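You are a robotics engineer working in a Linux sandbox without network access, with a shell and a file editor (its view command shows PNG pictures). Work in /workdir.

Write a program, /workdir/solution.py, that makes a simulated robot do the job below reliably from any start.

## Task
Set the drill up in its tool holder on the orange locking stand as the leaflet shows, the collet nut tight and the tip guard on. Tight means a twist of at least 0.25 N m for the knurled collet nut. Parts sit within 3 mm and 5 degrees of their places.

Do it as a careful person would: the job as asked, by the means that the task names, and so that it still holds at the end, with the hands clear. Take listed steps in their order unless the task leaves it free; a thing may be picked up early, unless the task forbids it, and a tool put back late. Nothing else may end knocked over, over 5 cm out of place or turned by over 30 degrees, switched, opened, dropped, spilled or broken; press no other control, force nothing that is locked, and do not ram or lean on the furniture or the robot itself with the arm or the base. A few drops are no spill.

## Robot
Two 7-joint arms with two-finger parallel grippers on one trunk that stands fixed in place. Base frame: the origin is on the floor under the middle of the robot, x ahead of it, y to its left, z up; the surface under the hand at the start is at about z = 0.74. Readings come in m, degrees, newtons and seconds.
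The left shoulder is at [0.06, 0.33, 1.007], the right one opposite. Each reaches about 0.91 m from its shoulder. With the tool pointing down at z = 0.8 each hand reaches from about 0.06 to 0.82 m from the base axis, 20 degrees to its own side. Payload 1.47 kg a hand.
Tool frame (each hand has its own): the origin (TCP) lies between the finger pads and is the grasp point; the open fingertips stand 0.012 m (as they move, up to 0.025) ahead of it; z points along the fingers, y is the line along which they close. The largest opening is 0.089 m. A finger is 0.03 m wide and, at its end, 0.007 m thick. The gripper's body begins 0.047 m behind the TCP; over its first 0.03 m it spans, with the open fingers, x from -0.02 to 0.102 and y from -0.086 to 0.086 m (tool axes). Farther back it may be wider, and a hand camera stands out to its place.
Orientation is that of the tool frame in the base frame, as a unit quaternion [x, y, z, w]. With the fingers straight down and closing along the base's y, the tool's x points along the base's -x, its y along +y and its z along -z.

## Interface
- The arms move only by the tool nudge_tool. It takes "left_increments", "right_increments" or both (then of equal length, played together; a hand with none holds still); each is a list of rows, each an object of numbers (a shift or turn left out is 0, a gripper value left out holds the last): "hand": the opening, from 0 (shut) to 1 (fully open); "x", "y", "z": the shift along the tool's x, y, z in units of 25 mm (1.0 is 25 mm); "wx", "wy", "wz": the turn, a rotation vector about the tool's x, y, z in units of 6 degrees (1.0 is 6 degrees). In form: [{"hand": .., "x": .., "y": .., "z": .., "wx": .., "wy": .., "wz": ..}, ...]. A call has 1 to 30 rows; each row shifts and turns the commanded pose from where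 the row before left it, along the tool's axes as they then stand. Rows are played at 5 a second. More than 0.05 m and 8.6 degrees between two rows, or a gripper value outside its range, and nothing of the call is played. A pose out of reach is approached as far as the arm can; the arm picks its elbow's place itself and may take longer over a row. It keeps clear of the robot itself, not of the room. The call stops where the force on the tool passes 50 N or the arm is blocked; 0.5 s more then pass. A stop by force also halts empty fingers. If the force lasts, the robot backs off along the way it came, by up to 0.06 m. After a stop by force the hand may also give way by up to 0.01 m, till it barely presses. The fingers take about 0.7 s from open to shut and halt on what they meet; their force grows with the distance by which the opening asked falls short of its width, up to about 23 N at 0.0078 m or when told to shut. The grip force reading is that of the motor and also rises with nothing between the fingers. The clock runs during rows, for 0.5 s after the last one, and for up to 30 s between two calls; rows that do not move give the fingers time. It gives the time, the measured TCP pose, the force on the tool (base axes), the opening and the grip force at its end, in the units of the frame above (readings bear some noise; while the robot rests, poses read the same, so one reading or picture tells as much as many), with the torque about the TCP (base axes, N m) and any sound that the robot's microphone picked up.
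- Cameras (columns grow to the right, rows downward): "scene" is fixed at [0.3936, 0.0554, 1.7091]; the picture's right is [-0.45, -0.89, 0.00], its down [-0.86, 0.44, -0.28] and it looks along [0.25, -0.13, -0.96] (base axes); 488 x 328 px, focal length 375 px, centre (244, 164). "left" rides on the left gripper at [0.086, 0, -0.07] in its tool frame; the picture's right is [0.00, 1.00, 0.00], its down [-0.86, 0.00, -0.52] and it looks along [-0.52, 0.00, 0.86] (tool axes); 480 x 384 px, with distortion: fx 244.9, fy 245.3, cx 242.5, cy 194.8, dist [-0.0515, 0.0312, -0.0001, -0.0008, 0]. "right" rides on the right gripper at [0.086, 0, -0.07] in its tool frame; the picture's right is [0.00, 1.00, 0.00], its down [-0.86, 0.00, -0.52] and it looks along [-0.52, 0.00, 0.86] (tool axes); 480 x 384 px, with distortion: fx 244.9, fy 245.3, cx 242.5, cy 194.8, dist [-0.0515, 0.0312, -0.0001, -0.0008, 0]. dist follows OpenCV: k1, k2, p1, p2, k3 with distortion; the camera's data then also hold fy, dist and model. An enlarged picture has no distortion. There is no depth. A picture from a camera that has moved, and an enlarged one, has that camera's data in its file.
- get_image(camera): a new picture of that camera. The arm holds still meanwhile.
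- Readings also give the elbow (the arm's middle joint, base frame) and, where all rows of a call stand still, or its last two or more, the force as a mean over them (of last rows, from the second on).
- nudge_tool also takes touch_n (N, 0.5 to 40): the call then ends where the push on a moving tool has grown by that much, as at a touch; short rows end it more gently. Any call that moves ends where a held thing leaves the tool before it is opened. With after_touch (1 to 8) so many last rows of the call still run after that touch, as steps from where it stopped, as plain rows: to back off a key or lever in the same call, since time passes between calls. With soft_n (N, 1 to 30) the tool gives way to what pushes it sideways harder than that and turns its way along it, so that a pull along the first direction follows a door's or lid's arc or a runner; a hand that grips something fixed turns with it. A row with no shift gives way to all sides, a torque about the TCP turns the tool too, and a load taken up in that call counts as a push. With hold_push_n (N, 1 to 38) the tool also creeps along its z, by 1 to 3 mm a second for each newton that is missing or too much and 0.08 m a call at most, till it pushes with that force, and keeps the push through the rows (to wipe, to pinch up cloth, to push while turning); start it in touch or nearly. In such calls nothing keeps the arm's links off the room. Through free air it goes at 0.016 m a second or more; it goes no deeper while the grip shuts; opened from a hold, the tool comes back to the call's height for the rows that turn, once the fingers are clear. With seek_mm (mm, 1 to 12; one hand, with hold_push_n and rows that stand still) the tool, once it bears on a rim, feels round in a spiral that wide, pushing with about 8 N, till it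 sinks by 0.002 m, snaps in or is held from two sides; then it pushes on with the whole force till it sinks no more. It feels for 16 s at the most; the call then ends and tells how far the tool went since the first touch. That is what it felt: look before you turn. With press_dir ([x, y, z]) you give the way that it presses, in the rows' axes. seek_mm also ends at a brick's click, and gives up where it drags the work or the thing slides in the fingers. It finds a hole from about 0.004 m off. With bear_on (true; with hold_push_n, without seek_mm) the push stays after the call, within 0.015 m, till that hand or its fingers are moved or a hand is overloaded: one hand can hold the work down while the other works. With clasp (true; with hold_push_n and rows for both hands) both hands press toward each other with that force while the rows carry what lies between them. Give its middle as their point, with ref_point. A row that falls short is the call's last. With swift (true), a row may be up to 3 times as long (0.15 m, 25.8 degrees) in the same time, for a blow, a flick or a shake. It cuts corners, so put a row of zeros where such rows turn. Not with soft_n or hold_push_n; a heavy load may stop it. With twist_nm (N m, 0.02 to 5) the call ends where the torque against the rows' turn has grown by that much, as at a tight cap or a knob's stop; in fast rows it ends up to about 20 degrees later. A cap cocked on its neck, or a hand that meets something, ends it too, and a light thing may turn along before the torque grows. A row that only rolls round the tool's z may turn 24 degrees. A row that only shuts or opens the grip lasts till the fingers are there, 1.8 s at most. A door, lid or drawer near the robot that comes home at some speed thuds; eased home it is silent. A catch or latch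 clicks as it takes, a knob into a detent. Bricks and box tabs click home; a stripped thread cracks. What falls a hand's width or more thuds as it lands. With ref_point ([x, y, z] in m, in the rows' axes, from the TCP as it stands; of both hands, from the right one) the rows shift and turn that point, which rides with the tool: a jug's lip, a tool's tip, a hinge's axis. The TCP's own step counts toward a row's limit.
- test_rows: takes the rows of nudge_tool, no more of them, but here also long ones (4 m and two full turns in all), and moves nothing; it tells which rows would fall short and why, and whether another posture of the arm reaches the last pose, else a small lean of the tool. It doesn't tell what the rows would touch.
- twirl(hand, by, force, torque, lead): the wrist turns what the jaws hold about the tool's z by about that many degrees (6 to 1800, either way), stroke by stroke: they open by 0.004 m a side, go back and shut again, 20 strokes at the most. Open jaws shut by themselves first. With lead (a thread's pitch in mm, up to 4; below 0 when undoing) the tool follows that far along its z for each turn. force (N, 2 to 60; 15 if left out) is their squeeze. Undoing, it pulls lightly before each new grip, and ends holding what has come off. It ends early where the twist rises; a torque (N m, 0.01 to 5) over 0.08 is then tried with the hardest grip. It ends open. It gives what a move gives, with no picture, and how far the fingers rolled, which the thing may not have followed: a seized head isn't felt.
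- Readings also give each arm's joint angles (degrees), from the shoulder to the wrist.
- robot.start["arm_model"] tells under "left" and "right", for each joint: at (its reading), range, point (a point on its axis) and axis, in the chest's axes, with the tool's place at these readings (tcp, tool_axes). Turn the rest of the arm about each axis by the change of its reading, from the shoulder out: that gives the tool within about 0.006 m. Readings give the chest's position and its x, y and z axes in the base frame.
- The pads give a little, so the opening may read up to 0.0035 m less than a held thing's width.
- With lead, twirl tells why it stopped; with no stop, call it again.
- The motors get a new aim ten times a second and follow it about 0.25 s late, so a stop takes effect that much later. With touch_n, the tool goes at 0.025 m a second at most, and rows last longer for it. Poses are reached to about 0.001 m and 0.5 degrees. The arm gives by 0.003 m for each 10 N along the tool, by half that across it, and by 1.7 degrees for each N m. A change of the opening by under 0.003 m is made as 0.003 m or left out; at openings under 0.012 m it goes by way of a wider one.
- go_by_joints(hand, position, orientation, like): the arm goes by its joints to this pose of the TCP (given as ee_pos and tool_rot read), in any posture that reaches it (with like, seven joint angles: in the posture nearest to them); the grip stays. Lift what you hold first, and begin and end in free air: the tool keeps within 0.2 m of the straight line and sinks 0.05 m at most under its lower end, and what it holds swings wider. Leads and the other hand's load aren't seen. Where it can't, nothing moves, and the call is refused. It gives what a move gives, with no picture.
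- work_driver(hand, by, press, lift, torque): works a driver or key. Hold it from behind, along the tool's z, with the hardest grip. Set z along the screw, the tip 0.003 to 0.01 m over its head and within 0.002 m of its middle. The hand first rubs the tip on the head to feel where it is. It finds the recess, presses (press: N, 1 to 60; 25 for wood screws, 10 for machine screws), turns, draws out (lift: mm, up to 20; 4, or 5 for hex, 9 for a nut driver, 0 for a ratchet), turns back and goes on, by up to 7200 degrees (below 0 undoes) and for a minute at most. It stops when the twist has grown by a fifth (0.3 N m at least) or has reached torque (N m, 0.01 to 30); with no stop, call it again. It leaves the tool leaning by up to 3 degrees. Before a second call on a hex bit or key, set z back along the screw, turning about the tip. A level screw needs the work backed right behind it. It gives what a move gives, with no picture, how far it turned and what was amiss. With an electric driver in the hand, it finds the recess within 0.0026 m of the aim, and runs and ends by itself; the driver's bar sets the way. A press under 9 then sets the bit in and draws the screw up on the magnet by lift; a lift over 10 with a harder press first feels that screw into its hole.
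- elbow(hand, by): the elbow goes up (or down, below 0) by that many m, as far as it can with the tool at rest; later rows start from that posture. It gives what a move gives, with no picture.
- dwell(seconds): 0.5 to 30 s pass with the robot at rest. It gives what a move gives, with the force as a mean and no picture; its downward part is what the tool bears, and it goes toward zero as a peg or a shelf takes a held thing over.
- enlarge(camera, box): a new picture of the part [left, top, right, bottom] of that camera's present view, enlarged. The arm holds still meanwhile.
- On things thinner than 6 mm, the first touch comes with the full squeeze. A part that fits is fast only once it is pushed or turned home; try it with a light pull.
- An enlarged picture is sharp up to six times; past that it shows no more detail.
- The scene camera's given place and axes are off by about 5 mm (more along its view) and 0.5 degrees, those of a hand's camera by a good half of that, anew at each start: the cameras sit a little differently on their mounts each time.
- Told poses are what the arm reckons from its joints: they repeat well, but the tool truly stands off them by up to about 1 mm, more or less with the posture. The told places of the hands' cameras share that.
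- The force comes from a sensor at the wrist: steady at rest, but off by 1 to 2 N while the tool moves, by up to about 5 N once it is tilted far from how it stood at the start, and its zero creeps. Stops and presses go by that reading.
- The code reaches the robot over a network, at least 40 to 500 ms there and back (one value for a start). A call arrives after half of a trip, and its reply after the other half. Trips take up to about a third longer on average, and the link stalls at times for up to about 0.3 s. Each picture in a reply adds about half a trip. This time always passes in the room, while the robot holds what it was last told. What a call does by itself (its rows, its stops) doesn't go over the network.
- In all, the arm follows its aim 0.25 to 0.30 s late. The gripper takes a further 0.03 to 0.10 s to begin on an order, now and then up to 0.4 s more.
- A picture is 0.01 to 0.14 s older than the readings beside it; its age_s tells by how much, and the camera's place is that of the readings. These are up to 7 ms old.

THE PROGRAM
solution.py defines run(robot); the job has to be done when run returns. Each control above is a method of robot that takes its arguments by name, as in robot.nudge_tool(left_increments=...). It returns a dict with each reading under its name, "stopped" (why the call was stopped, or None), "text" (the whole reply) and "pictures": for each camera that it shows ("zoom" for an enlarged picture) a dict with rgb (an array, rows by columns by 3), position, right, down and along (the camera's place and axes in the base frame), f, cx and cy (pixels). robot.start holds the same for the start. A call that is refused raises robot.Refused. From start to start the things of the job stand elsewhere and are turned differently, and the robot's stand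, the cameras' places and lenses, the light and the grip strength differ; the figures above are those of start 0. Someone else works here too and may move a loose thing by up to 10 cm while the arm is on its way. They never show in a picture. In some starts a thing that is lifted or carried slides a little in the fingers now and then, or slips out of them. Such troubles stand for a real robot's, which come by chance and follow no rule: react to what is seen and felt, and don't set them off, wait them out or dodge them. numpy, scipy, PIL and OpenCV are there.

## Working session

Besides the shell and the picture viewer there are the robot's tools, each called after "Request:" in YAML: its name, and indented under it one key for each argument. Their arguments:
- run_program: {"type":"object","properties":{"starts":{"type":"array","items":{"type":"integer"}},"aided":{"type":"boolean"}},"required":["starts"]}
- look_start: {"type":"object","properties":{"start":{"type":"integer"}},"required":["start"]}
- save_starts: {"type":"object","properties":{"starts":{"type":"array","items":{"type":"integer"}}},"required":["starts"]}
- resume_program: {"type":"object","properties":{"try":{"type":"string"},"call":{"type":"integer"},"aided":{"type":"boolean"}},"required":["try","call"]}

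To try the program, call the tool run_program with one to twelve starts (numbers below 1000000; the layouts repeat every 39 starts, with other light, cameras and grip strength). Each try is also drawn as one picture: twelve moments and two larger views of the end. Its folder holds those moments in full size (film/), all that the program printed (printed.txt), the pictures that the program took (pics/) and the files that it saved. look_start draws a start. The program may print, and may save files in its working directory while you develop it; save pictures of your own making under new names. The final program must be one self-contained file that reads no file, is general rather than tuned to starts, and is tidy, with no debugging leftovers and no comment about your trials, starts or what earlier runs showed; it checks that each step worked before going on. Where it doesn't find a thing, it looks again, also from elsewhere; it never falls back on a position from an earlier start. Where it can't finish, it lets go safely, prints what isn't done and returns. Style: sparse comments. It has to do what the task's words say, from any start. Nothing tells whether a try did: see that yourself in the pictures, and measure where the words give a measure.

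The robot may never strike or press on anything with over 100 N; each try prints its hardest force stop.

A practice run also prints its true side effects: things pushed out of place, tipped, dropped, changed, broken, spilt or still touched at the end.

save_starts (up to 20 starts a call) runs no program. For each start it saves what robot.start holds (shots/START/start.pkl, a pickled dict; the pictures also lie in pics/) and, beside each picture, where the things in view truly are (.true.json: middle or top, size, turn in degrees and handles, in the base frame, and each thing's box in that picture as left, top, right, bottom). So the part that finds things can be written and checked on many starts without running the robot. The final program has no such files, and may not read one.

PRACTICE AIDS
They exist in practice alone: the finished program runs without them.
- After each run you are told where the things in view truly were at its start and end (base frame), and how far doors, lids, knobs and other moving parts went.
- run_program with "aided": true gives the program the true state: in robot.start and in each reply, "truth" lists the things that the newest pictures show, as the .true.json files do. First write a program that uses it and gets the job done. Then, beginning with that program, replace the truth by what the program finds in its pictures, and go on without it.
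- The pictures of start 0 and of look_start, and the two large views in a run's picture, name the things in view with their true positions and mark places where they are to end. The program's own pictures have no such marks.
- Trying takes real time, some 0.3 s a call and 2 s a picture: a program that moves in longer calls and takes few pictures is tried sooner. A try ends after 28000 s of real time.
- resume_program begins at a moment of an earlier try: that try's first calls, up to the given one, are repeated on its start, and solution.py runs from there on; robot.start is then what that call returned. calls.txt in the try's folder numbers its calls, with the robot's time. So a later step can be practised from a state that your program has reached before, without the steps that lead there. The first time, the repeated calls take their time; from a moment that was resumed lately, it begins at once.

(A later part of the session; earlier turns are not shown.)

```bash
cd /workdir && wc -l src/*.py && cat src/a_geometry.py src/b_shapes.py
```

```text
   76 src/a_geometry.py
  218 src/b_shapes.py
  348 src/c_vision.py
  257 src/d_arm.py
  193 src/e_plan.py
  486 src/f_job.py
 1578 total
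"""Sets a drill up in its tool holder on the orange locking stand.

Lengths are in mm and angles in degrees; poses are 4x4 matrices in the base frame.
"""
import itertools
from dataclasses import dataclass
from functools import lru_cache

import cv2
import numpy as np
from scipy import ndimage
from scipy.spatial.transform import Rotation

X, Y, Z = np.eye(3)
TABLE = 740.0
HANDS = ("left", "right")


# ---------------------------------------------------------------- geometry

def unit(v):
    return v / np.maximum(np.linalg.norm(v, axis=-1, keepdims=True), 1e-9)


def shift(offset):
    offset = np.asarray(offset, float)
    pose = np.tile(np.eye(4), offset.shape[:-1] + (1, 1))
    pose[..., :3, 3] = offset
    return pose


def turn(axis, degrees):
    vector = np.radians(np.asarray(degrees, float))[..., None] * axis
    pose = np.tile(np.eye(4), vector.shape[:-1] + (1, 1))
    pose[..., :3, :3] = Rotation.from_rotvec(vector.reshape(-1, 3)).as_matrix().reshape(vector.shape + (3,))
    return pose


def turn_about(point, axis, degrees):
    return shift(point) @ turn(axis, degrees) @ shift(-np.asarray(point))


def halfway(a, b):
    pose = shift((a[:3, 3] + b[:3, 3]) / 2)
    pose[:3, :3] = Rotation.from_matrix([a[:3, :3], b[:3, :3]]).mean().as_matrix()
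    return pose


def carry(pose, points):
    moved = np.atleast_2d(points) @ np.swapaxes(pose[..., :3, :3], -1, -2) + pose[..., None, :3, 3]
    return moved[..., 0, :] if np.ndim(points) == 1 else moved


def angle(a, b):
    return np.degrees(np.arccos(np.clip(np.sum(unit(a) * unit(b), -1), -1, 1)))


def rotation_between(a, b):
    return np.degrees(Rotation.from_matrix(a[:3, :3].T @ b[:3, :3]).magnitude())


def steps(low, high, step):
    return np.linspace(low, high, int(np.ceil(abs(high - low) / step)) + 1)


def middles(count):
    return (np.arange(count) + 0.5) / count


def lattice(*axes):
    return np.stack(np.meshgrid(*axes, indexing="ij"), -1).reshape(-1, len(axes))


inverse = np.linalg.inv


# ---------------------------------------------------------------- shapes

ANY, GREEN, ORANGE, RED, YELLOW, BLUE, DARK, STEEL, WHITE = range(9)


def box_distance(points, low, high):
    x, y, z = np.moveaxis(np.abs(points - (low + high) / 2) - (high - low) / 2, -1, 0)
    outside = np.sqrt(np.maximum(x, 0) ** 2 + np.maximum(y, 0) ** 2 + np.maximum(z, 0) ** 2)
    return outside + np.minimum(np.maximum(np.maximum(x, y), z), 0)


class Shape:
    """A solid of revolution about z, with boxes added to it and cut out of it.

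    profile: (r, z, colour of the face that begins there), anticlockwise.
    boxes, cuts: (corner, opposite corner, colour). marks: polylines that show as edges.
    """
    CELL, MARGIN = 0.25, 60

    def __init__(self, profile=(), boxes=(), cuts=(), marks=()):
        self.profile = np.array(profile, float).reshape(-1, 3)
        self.boxes, self.cuts = ([(np.minimum(a, b), np.maximum(a, b), colour) for a, b, colour in listed]
                                 for listed in (boxes, cuts))
        self.faces = [(a[:2], b[:2], int(a[2])) for a, b in zip(self.profile, np.roll(self.profile, -1, 0))
                      if a[0] or b[0]]
        self.lines = [pair for mark in marks for pair in zip(np.array(mark, float), np.array(mark[1:], float))]
        corners = [(s * r, s * r, z) for r, z, _ in self.profile for s in (-1, 1)]
        for low, high, colour in self.boxes:
            box = lattice(*zip(low, high))
            corners += list(box)
            if colour != ANY:
                self.lines += [(a, b) for a, b in itertools.combinations(box, 2) if np.count_nonzero(a - b) == 1]
        corners += [end for line in self.lines for end in line]
        self.low, self.high = np.min(corners, 0), np.max(corners, 0)
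        self.corners = lattice(*zip(self.low, self.high))
        self.middle = (self.low + self.high) / 2
        self.radius = np.linalg.norm(self.high - self.middle)
        if self.faces:
            self._tabulate()

    def _tabulate(self):
        self.origin = np.array([0, self.profile[:, 1].min() - self.MARGIN])
        size = (self.profile[:, :2].max(0) + self.MARGIN - self.origin) / self.CELL
        solid = np.zeros(size[::-1].astype(int), np.uint8)
        cv2.fillPoly(solid, [np.round((self.profile[:, :2] - self.origin) / self.CELL).astype(np.int32)], 1)
        inside, outside = (cv2.distanceTransform(m, cv2.DIST_L2, cv2.DIST_MASK_PRECISE) for m in (solid, 1 - solid))
        self.table = (outside - np.maximum(inside - 1, 0)) * self.CELL

    def distance(self, points):
        """Signed distance of points in the shape's own frame from its surface."""
        nearest = np.full(points.shape[:-1], 1e3)
        if self.faces:
            column = np.hypot(points[..., 0], points[..., 1]) / self.CELL + 0.5
            row = (points[..., 2] - self.origin[1]) / self.CELL + 0.5
            nearest = self.table[np.clip(row, 0, self.table.shape[0] - 1).astype(int),
                                 np.minimum(column, self.table.shape[1] - 1).astype(int)]
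        for low, high, _ in self.cuts:
            nearest = np.maximum(nearest, -box_distance(points, low, high))
        for low, high, _ in self.boxes:
            nearest = np.minimum(nearest, box_distance(points, low, high))
        return nearest

    def edges(self, eye, spacing):
        """Points and directions of the rims, outlines and box edges as seen from eye."""
        points, directions, lines = [], [], list(self.lines)
        for r, z, _ in self.profile[self.profile[:, 0] > 0]:
            phi = 2 * np.pi * middles(int(2 * np.pi * r / spacing) + 4)
            ring = np.stack([np.cos(phi), np.sin(phi), 0 * phi], -1)
            points.append(r * ring + z * Z)
            directions.append(np.cross(Z, ring))
        for a, b, _ in self.faces:
            across, up = b[1] - a[1], a[0] - b[0]
            reach, offset = across * np.hypot(eye[0], eye[1]), across * a[0] + up * (a[1] - eye[2])
            if across > 0 and abs(offset) < reach:
                for phi in np.arctan2(eye[1], eye[0]) + np.arccos(offset / reach) * np.array([-1, 1]):
                    lines.append([np.array([r * np.cos(phi), r * np.sin(phi), z]) for r, z in (a, b)])
        for a, b in lines:
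            along = middles(int(np.linalg.norm(b - a) / spacing) + 1)[:, None]
            points.append(a + along * (b - a))
            directions.append(unit(b - a) + 0 * along)
        points, directions = np.vstack(points), np.vstack(directions)
        bare = np.abs(self.distance(points)) < 0.6 if self.faces or self.boxes else slice(None)
        return points[bare], directions[bare]

    @lru_cache(maxsize=None)
    def skin(self, spacing):
        """Points, normals and colours spread over the surface."""
        patches = []
        for a, b, colour in self.faces:
            across, up = unit(np.array([b[1] - a[1], a[0] - b[0]]))
            for r, z in a + middles(int(np.linalg.norm(b - a) / spacing + 0.7) or 1)[:, None] * (b - a):
                phi = 2 * np.pi * middles(int(2 * np.pi * r / spacing) + 2)
                ring = np.stack([np.cos(phi), np.sin(phi), 0 * phi], -1)
                patches.append((r * ring + z * Z, across * ring + up * Z, colour))
        for (low, high, colour), axis, side in itertools.product(self.boxes, range(3), (0, 1)):
            spans = [a + (b - a) * middles(int((b - a) / spacing) + 1) for a, b in zip(low, high)]
            spans[axis] = [(low, high)[side][axis]]
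            patches.append((lattice(*spans), np.eye(3)[axis] * (2 * side - 1), colour))
        points = np.vstack([p for p, _, _ in patches])
        normals = np.vstack([n + 0 * p for p, n, _ in patches])
        colours = np.concatenate([np.full(len(p), c) for p, _, c in patches])
        bare = np.abs(self.distance(points + normals) - 1) < 0.7
        return points[bare], normals[bare], colours[bare]


@dataclass
class Thing:
    shape: Shape
    pose: np.ndarray

    @property
    def middle(self):
        return carry(self.pose, self.shape.middle)

    def distance(self, points):
        return self.shape.distance((points - self.pose[:3, 3]) @ self.pose[:3, :3])

    def moved(self, motion):
        return Thing(self.shape, motion @ self.pose)


def clearance(points, things, reach=60):
    """Distance of each point from the nearest of the things, up to about reach."""
    flat = points.reshape(-1, 3)
    nearest = np.full(len(flat), float(reach))
    for thing in things:
        corners = carry(thing.pose, thing.shape.corners)
        near = np.arange(len(flat))
        for axis, low, high in zip(range(3), corners.min(0) - reach, corners.max(0) + reach):
            along = flat[near, axis]
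            near = near[(along > low) & (along < high)]
        if len(near):
            nearest[near] = np.minimum(nearest[near], thing.distance(flat[near]))
    return nearest.reshape(points.shape[:-1])


def in_sight(points, eye, things):
    along = np.concatenate([np.geomspace(1, 40, 22), np.arange(45, 220, 5)])
    rays = eye - points
    lengths = np.linalg.norm(rays, axis=1, keepdims=True)
    probes = points[:, None] + unit(rays)[:, None] * np.minimum(along, lengths - 20)[..., None]
    return (clearance(probes, things, reach=1) > -0.4).all(1) & (points[:, 2] > TABLE - 5)


def mirrored(*boxes):
    flip = np.array([1, -1, 1])
    return [(np.array(a) * f, np.array(b) * f, colour) for a, b, colour in boxes for f in (1, flip)]


STAND = Shape([(0, 4, ANY), (34, 4, ORANGE), (34, 75.7, ORANGE), (32.7, 77, ORANGE), (16.5, 77, ANY), (9, 25, ANY),
               (0, 25, ANY)],
              [((-45, -65, 0), (45, 65, 4), ORANGE)]
              + mirrored(((-45, 37, 4), (45, 65, 14), ORANGE), ((-7.3, 18.5, 77), (7.3, 31.8, 86), STEEL)))
OTHER_STAND = Shape([(0, 4, ANY), (26, 4, BLUE), (26, 78, BLUE), (16.7, 78, ANY), (9, 25, ANY), (0, 25, ANY)],
                    [((-27.5, -41, 0), (27.5, 41, 4), BLUE)])
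RACK = Shape(boxes=[((-21, -79, 0), (21, 30, 3), DARK), ((-15.5, -15.5, 3), (15.5, 15.5, 29), DARK),
                    ((-4.5, -54.5, 3), (4.5, -45.5, 20), ANY)])
LEAFLET = Shape(boxes=[((0, -210, 0), (0.5, 210, 297), WHITE), ((0.5, -209, 0), (175, 209, 296), ANY)])
HOLDER = Shape([(0, -71, DARK), (5.5, -71, DARK), (5.5, -66, DARK), (3.5, -64, DARK), (3.5, -53, DARK),
                (7, -53, DARK), (7, -48.4, ANY), (8.8, -48.4, STEEL), (15.9, 0, DARK), (23, 0, DARK),
                (23, 9, DARK), (19, 11, DARK), (19, 13, DARK), (23, 15, DARK), (23, 20, DARK),
                (18, 20, STEEL), (18, 37, STEEL), (16, 37, STEEL), (16, 54, STEEL), (14.2, 54, ANY),
                (13.1, 52.8, ANY), (13.1, 26, ANY), (0, 26, ANY)],
               cuts=mirrored(((-8, 18, -1), (8, 30, 21), ANY)))
SLOT_EDGES = Shape(marks=[[(0, 18 * s, z), (x, 18 * s, z), (x, 21.5 * s, z), (x, 21.5 * s, end), (x, 18 * s, end)]
                          for x in (-8, 8) for s in (-1, 1) for z, end in ((0, 9), (20, 15))])
SLOT_GAPS = Shape(marks=[[(x, s * np.sqrt(23 ** 2 - x * x), z) for x in (-7, -2.5, 2.5, 7)]
                         for s in (-1, 1) for z in (0, 9, 15, 20)])
RING = Shape([(18.3, 0, RED), (22.6, 0, RED), (22.6, 12, RED), (18.3, 12, RED)])
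COLLET = Shape([(6, 0, STEEL), (11.5, 0, ANY), (13, 3, STEEL), (13, 27, ANY), (11.5, 27, ANY), (11.5, 30, ANY),
                (13, 30, STEEL), (13, 35.7, STEEL), (10.6, 40, STEEL), (7.3, 40, ANY), (6.1, 38.5, ANY)])
DRILL = Shape([(0, 0, ANY), (6, 0, ANY), (6, 45.5, YELLOW), (6, 81.5, YELLOW), (0, 85, ANY)])
NUT = Shape([(16.3, 0, DARK), (21.4, 0, DARK), (21.4, 18.5, DARK), (17, 26, DARK), (7, 26, DARK), (7, 22, DARK),
             (16.3, 22, DARK)])
GUARD = Shape([(7, 0, YELLOW), (11.5, 0, YELLOW), (11.5, 3, YELLOW), (9.5, 3, YELLOW), (9.5, 46.2, YELLOW),
               (8.4, 48, ANY), (0, 48, ANY), (0, 45, ANY), (7, 45, ANY)])


@dataclass(eq=False)
class Part:
    name: str
    shape: Shape
    seat: float       # height of its origin over the table once it is in place
    width: float
    band: tuple       # the stretch of its axis where the pads can hold it
    push: float       # N
    fall: float = 0   # how far it may slide home by its own weight


PARTS = (Part("tool holder", HOLDER, 78, 46, (0, 20), 8),
         Part("marking ring", RING, 98, 45.5, (0, 12), 5, fall=2),
         Part("collet", COLLET, 104, 26, (3, 35), 5, fall=8),
         Part("drill", DRILL, 104, 12, (0, 80), 5),
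         Part("collet nut", NUT, 128, 42.6, (0, 18), 4),
         Part("tip guard", GUARD, 148, 19, (5, 48), 4))
NUT_TRAVEL, NUT_LEAD, NUT_TORQUE = 6, 1.5, 0.4
KEY_HEIGHT = 9


def grounded(shape, attitude):
    """The pose, turned as given, at which the shape touches the table below the base's origin."""
    points = carry(attitude, shape.skin(2)[0])
    return shift([*-carry(attitude, shape.middle)[:2], TABLE - points[:, 2].min()]) @ attitude


def lying(shape, pitch=0):
    return grounded(shape, turn(Y, 90 - pitch) @ turn(Z, 90))


def rests(shape):
    """The ways a part can lie on the table, the usual one first, each with the turns that differ."""
    turns = range(0, 360, 12 if shape.radius > 40 else 24)
    upright, inverted = ((grounded(shape, turn(X, flip)), [0]) for flip in (0, 180))
    on_side = lying(shape, -2.6 * (shape is GUARD)), turns
    return {HOLDER: [on_side, (lying(shape, 13), turns)], DRILL: [on_side],
            RING: [upright, on_side]}.get(shape, [upright, on_side, inverted])
```

```bash
cd /workdir && cat src/c_vision.py
```

```text
# ---------------------------------------------------------------- vision

WORK_AREA = ((280, 960), (-620, 620))
PLAIN, SURE, DOUBTFUL = 0.45, 0.33, 0.18


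def mosaic(tiles):
    """One evenly exposed picture from overlapping enlargements of the same view."""
    focal = tiles[0]["f"]
    spans = [(np.array([(0, 0), t["rgb"].shape[1::-1]]) - (t["cx"], t["cy"])) * focal / t["f"] for t in tiles]
    low, high = np.min(spans, (0, 1)), np.max(spans, (0, 1))
    size = tuple(int(n) for n in high - low)
    whole, filled = np.zeros(size[::-1] + (3,), np.float32), np.zeros(size[::-1], bool)
    for tile, span in zip(tiles, spans):
        scale = focal / tile["f"]
        warp = np.c_[scale * np.eye(2), span[0] - low + (scale - 1) / 2]
        part = cv2.warpAffine(tile["rgb"].astype(np.float32), warp, size, borderMode=cv2.BORDER_REPLICATE)
        covered = cv2.warpAffine(np.ones(tile["rgb"].shape[:2], np.float32), warp, size) > 0.5
        shared = covered & filled
        if shared.any():
            part *= np.median((whole[shared].sum(1) + 3) / (part[shared].sum(1) + 3))
        whole[covered & ~filled] = part[covered & ~filled]
        filled |= covered
    nearest = ndimage.distance_transform_edt(~filled, return_distances=False, return_indices=True)
    return dict(tiles[0], rgb=whole[tuple(nearest)], cx=-low[0], cy=-low[1])


def table_tint(rgb):
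    logs = np.log(cv2.blur(rgb.astype(np.float32), (5, 5))[::4, ::4].reshape(-1, 3) + 3)
    red, blue = (logs[:, ::2] - logs[:, 1:2]).T
    green = (red < -0.08) & (blue < 0.03) & (blue > -0.5)
    return np.array([np.median(red[green]), np.median(blue[green])])


class View:
    """An undistorted picture, its camera's pose (x right, y down) and the fingers that stand before it."""

    def __init__(self, picture, pose, tint, blockers=()):
        self.rgb = picture["rgb"].astype(np.float32)
        self.focal = picture["f"]
        self.centre = np.array([picture["cx"], picture["cy"]]) - 0.5
        self.size = np.array(self.rgb.shape[1::-1])
        self.pose, self.eye, self.blockers = pose, pose[:3, 3], list(blockers)
        self.colours = self._classify(tint)
        self.fields = {}

    def _classify(self, tint):
        """Marks the pixels of each colour, judged against the table top."""
        logs = np.log(cv2.GaussianBlur(self.rgb, (0, 0), 1) + 3)
        red, blue = np.moveaxis(logs[..., ::2] - logs[..., 1:2] - tint, 2, 0)
        green, light = np.hypot(red, blue) < 0.08, logs.mean(2)
        light -= np.median(light[green] if green.mean() > 0.01 else light)
        grey = (red > 0.09) & (red < 0.55) & (blue > -0.05) & (blue < 0.35)
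        free = np.ones(green.shape, np.uint8)
        for thing in self.blockers:
            for low, high, _ in thing.shape.boxes:
                corners = self.project(carry(thing.pose, lattice(*zip(low, high))))
                cv2.fillConvexPoly(free, cv2.convexHull(corners.astype(np.int32)), 0)
        classes = {ANY: free > 0, GREEN: green,
                   ORANGE: (red > 0.7) & (blue < -0.05),
                   RED: (red > 0.8) & (blue > -0.05),
                   YELLOW: (red > 0.2) & (red < 0.7) & (blue < -0.45),
                   BLUE: (red < 0) & (blue > 0.35),
                   DARK: (light < -0.6) & (red > 0) & (red < 0.65) & (abs(blue - 0.1) < 0.3),
                   STEEL: grey & (light > -0.6),
                   WHITE: grey & (light > 0.2)}
        return np.stack([classes[colour] & classes[ANY] for colour in sorted(classes)], -1)

    def project(self, points):
        local = (points - self.eye) @ self.pose[:3, :3]
        return self.centre + self.focal * local[..., :2] / np.maximum(local[..., 2:], 1)

    def holds(self, pixels):
        u, v = pixels[..., 0], pixels[..., 1]
        return (u > 1) & (v > 1) & (u < self.size[0] - 2) & (v < self.size[1] - 2)

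    def index(self, pixels):
        index = np.clip(pixels + 0.5, 0, self.size - 1).astype(int)
        return index[..., 1], index[..., 0]

    def shows(self, points, colours):
        """Which points lie in the free part of the picture, and which of those have the colour given."""
        pixels = self.project(points)
        row, column = self.index(pixels)
        inside = self.holds(pixels) & self.colours[row, column, ANY]
        return inside, inside & self.colours[row, column, colours]

    def field(self, blur):
        """Edge strength, 0 to 1, as a complex number with twice the angle of the edge's normal."""
        blur = max(1.0, round(2 * blur) / 2)
        if blur not in self.fields:
            dy, dx = np.gradient(cv2.GaussianBlur(self.rgb, (0, 0), blur), axis=(0, 1))
            energy = (dx * dx + dy * dy).sum(2)
            floor = 8 * np.percentile(energy[::4, ::4], 35) + 0.05 / blur ** 2
            scale = 1.5 / (energy + 2 * cv2.GaussianBlur(energy, (0, 0), 2.5 * blur) + floor)
            self.fields[blur] = (((dx + 1j * dy) ** 2).sum(2) * scale).astype(np.complex64)
        return self.fields[blur]


class Outline:
    """The edges of things that one view should show, and how motions of the things would shift them."""

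    def __init__(self, things, view, others, motions):
        points, directions = [], []
        for thing in things:
            spacing = max(1.5, thing.shape.radius / 40)
            own = thing.shape.edges(carry(inverse(thing.pose), view.eye), spacing)
            points.append(carry(thing.pose, own[0]))
            directions.append(own[1] @ thing.pose[:3, :3].T)
        points, directions = np.vstack(points), np.vstack(directions)
        seen = view.holds(view.project(points))
        seen[seen] = in_sight(points[seen], view.eye, [*things, *others, *view.blockers])
        self.view, self.points = view, points[seen]
        self.pixels = view.project(self.points)
        self.normals = unit(view.project(self.points + 0.1 * directions[seen]) - self.pixels) @ [[0, 1], [-1, 0]]
        self.phases = (self.normals @ [1, -1j]) ** 2
        self.scale = view.focal / np.linalg.norm(things[0].middle - view.eye)
        self.flow = np.stack([view.project(carry(m(0.1), self.points)) - self.pixels for m in motions]) / 0.1
        self.slopes = np.sum(self.flow * self.normals, -1) / self.scale

    def response(self, offsets, blur):
        return (self.view.field(blur * self.scale)[self.view.index(self.pixels + offsets)] * self.phases).real


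def slide(axis):
    return lambda amount: shift(axis * amount)


def swing(point, axis):
    return lambda amount: turn_about(point, axis, amount)


def combine(motions, amounts):
    return np.linalg.multi_dot([np.eye(4)] + [motion(amount) for motion, amount in zip(motions, amounts)])


def fit_edges(things, views, motions, spans, others=(), sigmas=None):
    """The motion of the things that lays their edges best on the views, and the share of edges then matched."""
    spans = np.array(spans, float)
    sigmas = 2 * np.maximum(spans, 1) if sigmas is None else np.array(sigmas, float)
    amounts = np.zeros(len(motions))

    def outlines():
        placed = [thing.moved(combine(motions, amounts)) for thing in things]
        return [o for o in (Outline(placed, view, others, motions) for view in views) if len(o.points) > 5]

    found = outlines()
    if not found:
        return np.eye(4), 0.0
    travels = 2 * spans * np.sqrt(np.mean(np.hstack([o.slopes for o in found]) ** 2, 1))
    step = max(0.6, (np.prod(np.maximum(travels, 1)) / 3000) ** (1 / max(1, np.count_nonzero(spans))))
    tries = lattice(*[np.linspace(-s, s, 2 * int(t / step / 2 + 0.5) + 1) if t > step else [0]
                      for s, t in zip(spans, travels)])
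    scores = sum(np.concatenate([o.response(np.tensordot(chunk, o.flow, 1), step).sum(1)
                                 for chunk in np.array_split(tries, 1 + len(tries) // 500)]) for o in found)
    amounts = tries[np.argmax(scores / sum(len(o.points) for o in found) - 0.01 * np.sum((tries / sigmas) ** 2, 1))]

    offsets = steps(-3, 3, 0.1)[:, None]
    for window in (1.2 * step, 0.5):
        found = outlines()
        if not found:
            return np.eye(4), 0.0
        slopes = np.hstack([o.slopes for o in found]).T
        strength = np.hstack([o.response(offsets[..., None] * o.normals * o.scale, window / 2) for o in found])
        change = np.zeros(len(motions))
        for _ in range(12):
            pull = np.maximum(strength, 0) ** 3 * np.exp(-0.5 * ((offsets - slopes @ change) / window) ** 2)
            weights = pull.sum(0) / (pull.sum(0) + 1)
            targets = (pull * offsets).sum(0) / (pull.sum(0) + 1e-9)
            change = np.linalg.solve(slopes.T * weights @ slopes + np.diag(sigmas ** -2),
                                     slopes.T @ (weights * targets) - amounts / sigmas ** 2)
        amounts = amounts + change
    near = np.abs(offsets - slopes @ change) < 0.35
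    return combine(motions, amounts), float(np.mean(np.where(near, strength, -1).max(0).clip(-0.3, 1)))


def painted(shape):
    points, normals, colours = shape.skin(shape.radius / 12)
    return points[colours != ANY], normals[colours != ANY], colours[colours != ANY]


def telling(normals, colours, rays):
    """How much each patch tells when seen along the rays. Steel that mirrors the table tells nothing."""
    facing = np.maximum(np.sum(normals * rays, -1), 0)
    return facing * ((colours != STEEL) | (2 * facing * normals[:, 2] > rays[..., 2] + 0.1))


def colour_match(thing, view, others):
    """The share of the thing's visible surface that has its colour, and the share of it that is in view."""
    points, normals, colours = painted(thing.shape)
    points, normals = carry(thing.pose, points), normals @ thing.pose[:3, :3].T
    facing = telling(normals, colours, unit(view.eye - points)) * in_sight(points, view.eye, [thing])
    clear = facing * in_sight(points, view.eye, others)
    inside, right = view.shows(points, colours)
    return clear @ right / max(clear @ inside, 1e-6), clear @ inside / max(facing.sum(), 1e-6)


def blending(thing, view):
    """The share of a band round the thing's outline that has the thing's own colour."""
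    pixels = view.project(carry(thing.pose, thing.shape.skin(thing.shape.radius / 12)[0]))
    hull = np.zeros(view.size[::-1], np.uint8)
    cv2.fillConvexPoly(hull, cv2.convexHull(pixels.astype(np.int32)), 1)
    apart = cv2.distanceTransform(1 - hull, cv2.DIST_L2, 3) * np.linalg.norm(thing.middle - view.eye) / view.focal
    band = view.colours[(apart > 2.5) & (apart < 7)]
    return band[:, np.bincount(painted(thing.shape)[2]).argmax()].sum() / max(band[:, ANY].sum(), 1)


def bare_table(thing, view):
    inside, green = view.shows(carry(thing.pose, painted(thing.shape)[0]), GREEN)
    return green.sum() > 0.7 * inside.sum()


def colour_peaks(shape, rest, spins, view, area):
    """Poses on the table, best first, at which the shape's colours show and its surroundings differ."""
    step = np.clip(shape.radius / 12, 3, 10)
    points, normals, colours = painted(shape)
    main, shuffle = np.bincount(colours).argmax(), np.random.default_rng(0).permutation
    thing, points, normals = Thing(shape, rest), carry(rest, points), normals @ rest[:3, :3].T
    upper = normals[:, 2] > np.where(colours == STEEL, 0.6, -0.2)
    upper = shuffle(np.flatnonzero(upper & in_sight(points + normals, points + 500 * Z, [thing])))
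    halo = (points[::3, None] + 2 * step * turn(Z, np.arange(0, 360, 45))[:, :3, 0]).reshape(-1, 3)
    halo[:, 2] = TABLE
    halo = shuffle(halo[clearance(halo[:, None] + steps(0, 90, 6)[:, None] * Z, [thing]).min(1) > step])
    grid = lattice(steps(*area[0], step), steps(*area[1], step), [0])
    apart = ndimage.distance_transform_edt(~ndimage.binary_erosion(view.colours[..., main]))
    reach = (shape.radius / 2 + 20) * view.focal / (view.eye[2] - TABLE)
    grid, peaks = grid[apart[view.index(view.project(grid + TABLE * Z))] < reach], []
    for spin in turn(Z, spins):
        cells = grid
        for count, keep in ((16, 1000), (160, 6000 // len(spins) // 4)):
            chosen = upper[:count]
            rays = unit(view.eye - cells - thing.middle)[:, None]
            weights = telling(carry(spin, normals[chosen]), colours[chosen], rays)
            inside, right = view.shows(cells[:, None] + carry(spin, points[chosen]), colours[chosen])
            scores = (weights * right).sum(1) / ((weights * inside).sum(1) + 0.3 * weights.sum(1) + 1e-6)
            around, same = view.shows(cells[:, None] + carry(spin, halo[:count]), main)
            scores -= (same.sum(1) + 0.5) / (around.sum(1) + 1)
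            best = np.argsort(-scores)[:keep]
            cells, scores = cells[best], scores[best]
        peaks += [(score, shift(cell) @ spin @ rest) for score, cell in zip(scores, cells) if score > 0]
    return [pose for _, pose in sorted(peaks, key=lambda peak: -peak[0])]


def sureness_of(thing, edges, view, others):
    colour, visible = colour_match(thing, view, others)
    return max(edges, 0) * min(1.0, colour / 0.75) ** 2 * min(1.0, visible / 0.6) ** 0.5


def fit_loose(thing, view, others, motions, spans, sigmas=None):
    motion, edges = fit_edges([thing], [view], motions, spans, others, sigmas)
    thing = thing.moved(motion)
    return thing, sureness_of(thing, edges, view, others) * min(1.0, 1.15 - blending(thing, view))


def refine(thing, view, others, span, may_turn=True):
    """The thing moved along the table to where the view shows it, and how sure that is."""
    motions, spans = [slide(X), slide(Y)], [span, span]
    if may_turn and (abs(thing.pose[2, 2]) < 0.99 or thing.shape.boxes):
        motions.append(swing(thing.middle, Z))
        spans.append(np.degrees(span / thing.shape.radius) + 2)
    return fit_loose(thing, view, others, motions, spans)


def search(shape, rest, spins, view, others, doubts=(), area=WORK_AREA):
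    """The likeliest place of a shape in the view, and how sure that is. doubts: places that deceived before."""
    def clashes(pose, depth):
        gaps = clearance(carry(pose, skin), others)
        return gaps.min() < -depth or np.mean(gaps < 1) > 0.4

    best, tried, skin = (None, 0.0), [], shape.skin(shape.radius / 5)[0]
    for pose in colour_peaks(shape, rest, spins, view, area):
        points = carry(pose, skin)
        if any(np.linalg.norm(points - old, axis=1).mean() < shape.radius / 4 for old in tried):
            continue
        if clashes(pose, 10) or not in_sight(points[::5], view.eye, others).any():
            continue
        tried.append(points)
        thing, sureness = refine(Thing(shape, pose), view, others, max(7, shape.radius / 8))
        sureness *= 0.5 ** sum(np.linalg.norm(thing.middle - doubt) < 15 for doubt in doubts)
        if sureness > best[1] and not clashes(thing.pose, 7):
            best = thing, sureness
        if len(tried) * best[1] > 1 and best[1] > SURE or len(tried) == 12:
            break
    return best


def surest(finds):
    return max(finds, key=lambda find: find[1])


def settled(thing, eye, others):
    """The thing moved along the line of sight till it rests on the table or on what is under it."""
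    offsets = steps(-40, 20, 0.5)[:, None] * unit(thing.middle - eye)
    points = carry(thing.pose, thing.shape.skin(thing.shape.radius / 8)[0]) + offsets[:, None]
    above = points[..., 2].min(1) > TABLE
    free = above & (clearance(points, others).min(1) > -1.5)
    fitting = np.flatnonzero(free if free.any() else above)
    return thing.moved(shift(offsets[fitting[-1]])) if len(fitting) else thing


def leaning(thing, view, others):
    """The best fit of a part that may lean on something."""
    finds = []
    for tilts in lattice([0, -14, 14], [0, -14, 14]):
        tipping = [swing(thing.middle, axis) for axis in thing.pose[:3, :2].T]
        start = settled(thing.moved(combine(tipping, tilts)), view.eye, others)
        motions = [slide(X), slide(Y), *(swing(start.middle, axis) for axis in start.pose[:3, :2].T)]
        finds.append(fit_loose(start, view, others, [*motions, slide(unit(view.eye - start.middle))],
                               [4, 4, 7, 7, 0], [9, 9, 9, 9, 3]))
    return refine(settled(surest(finds)[0], view.eye, others), view, others, 2)


def rolled(holder, view, others):
    """The holder turned about its axis to where the view shows its slots."""
    def evidence(roll):
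        pose = holder.pose @ turn(Z, roll)
        edges, gaps = (Outline([Thing(shape, pose)], view, [*others, Thing(HOLDER, pose)], [slide(X)])
                       for shape in (SLOT_EDGES, SLOT_GAPS))
        return edges.response(0, 0.5).sum() - gaps.response(0, 0.5).sum() - min(abs(roll), 20) / 6

    return Thing(HOLDER, holder.pose @ turn(Z, max(steps(-90, 90, 1), key=evidence)))


def examine(guess, view, others):
    """How a part lies near the place guessed, seen from close by, and how sure that is."""
    shape, ways = guess.shape, rests(guess.shape)
    best = refine(guess, view, others, 9)
    if best[1] < PLAIN or guess.pose[2, 2] < 0.99 and shape is not HOLDER:
        area = [(middle - 45, middle + 45) for middle in guess.middle[:2]]
        finds = [best] + [search(shape, rest, spins, view, others, area=area) for rest, spins in ways]
        finds = [(thing, sureness) for thing, sureness in finds if thing]
        finds += [refine(thing.moved(turn_about(thing.middle, Z, 180)), view, others, 5)
                  for thing, _ in finds if abs(thing.pose[2, 2]) < 0.5]
        best = surest([(best[0], 1.03 * best[1])] + finds)
        other = leaning(best[0], view, others)
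        best = other if other[1] > 1.15 * best[1] else best
    return rolled(best[0], view, others) if shape is HOLDER else best[0], best[1]


def lengthwise(thing, views):
    """A long thing moved along itself to where the views together show its ends."""
    def fitted(start):
        motion, edges = fit_edges([start], views, [slide(thing.pose[:3, 1])], [15])
        return start.moved(motion), edges * sum(np.prod(colour_match(start.moved(motion), view, ())) for view in views)

    return surest(fitted(thing.moved(shift(offset * thing.pose[:3, 1]))) for offset in steps(-210, 210, 30))[0]
```

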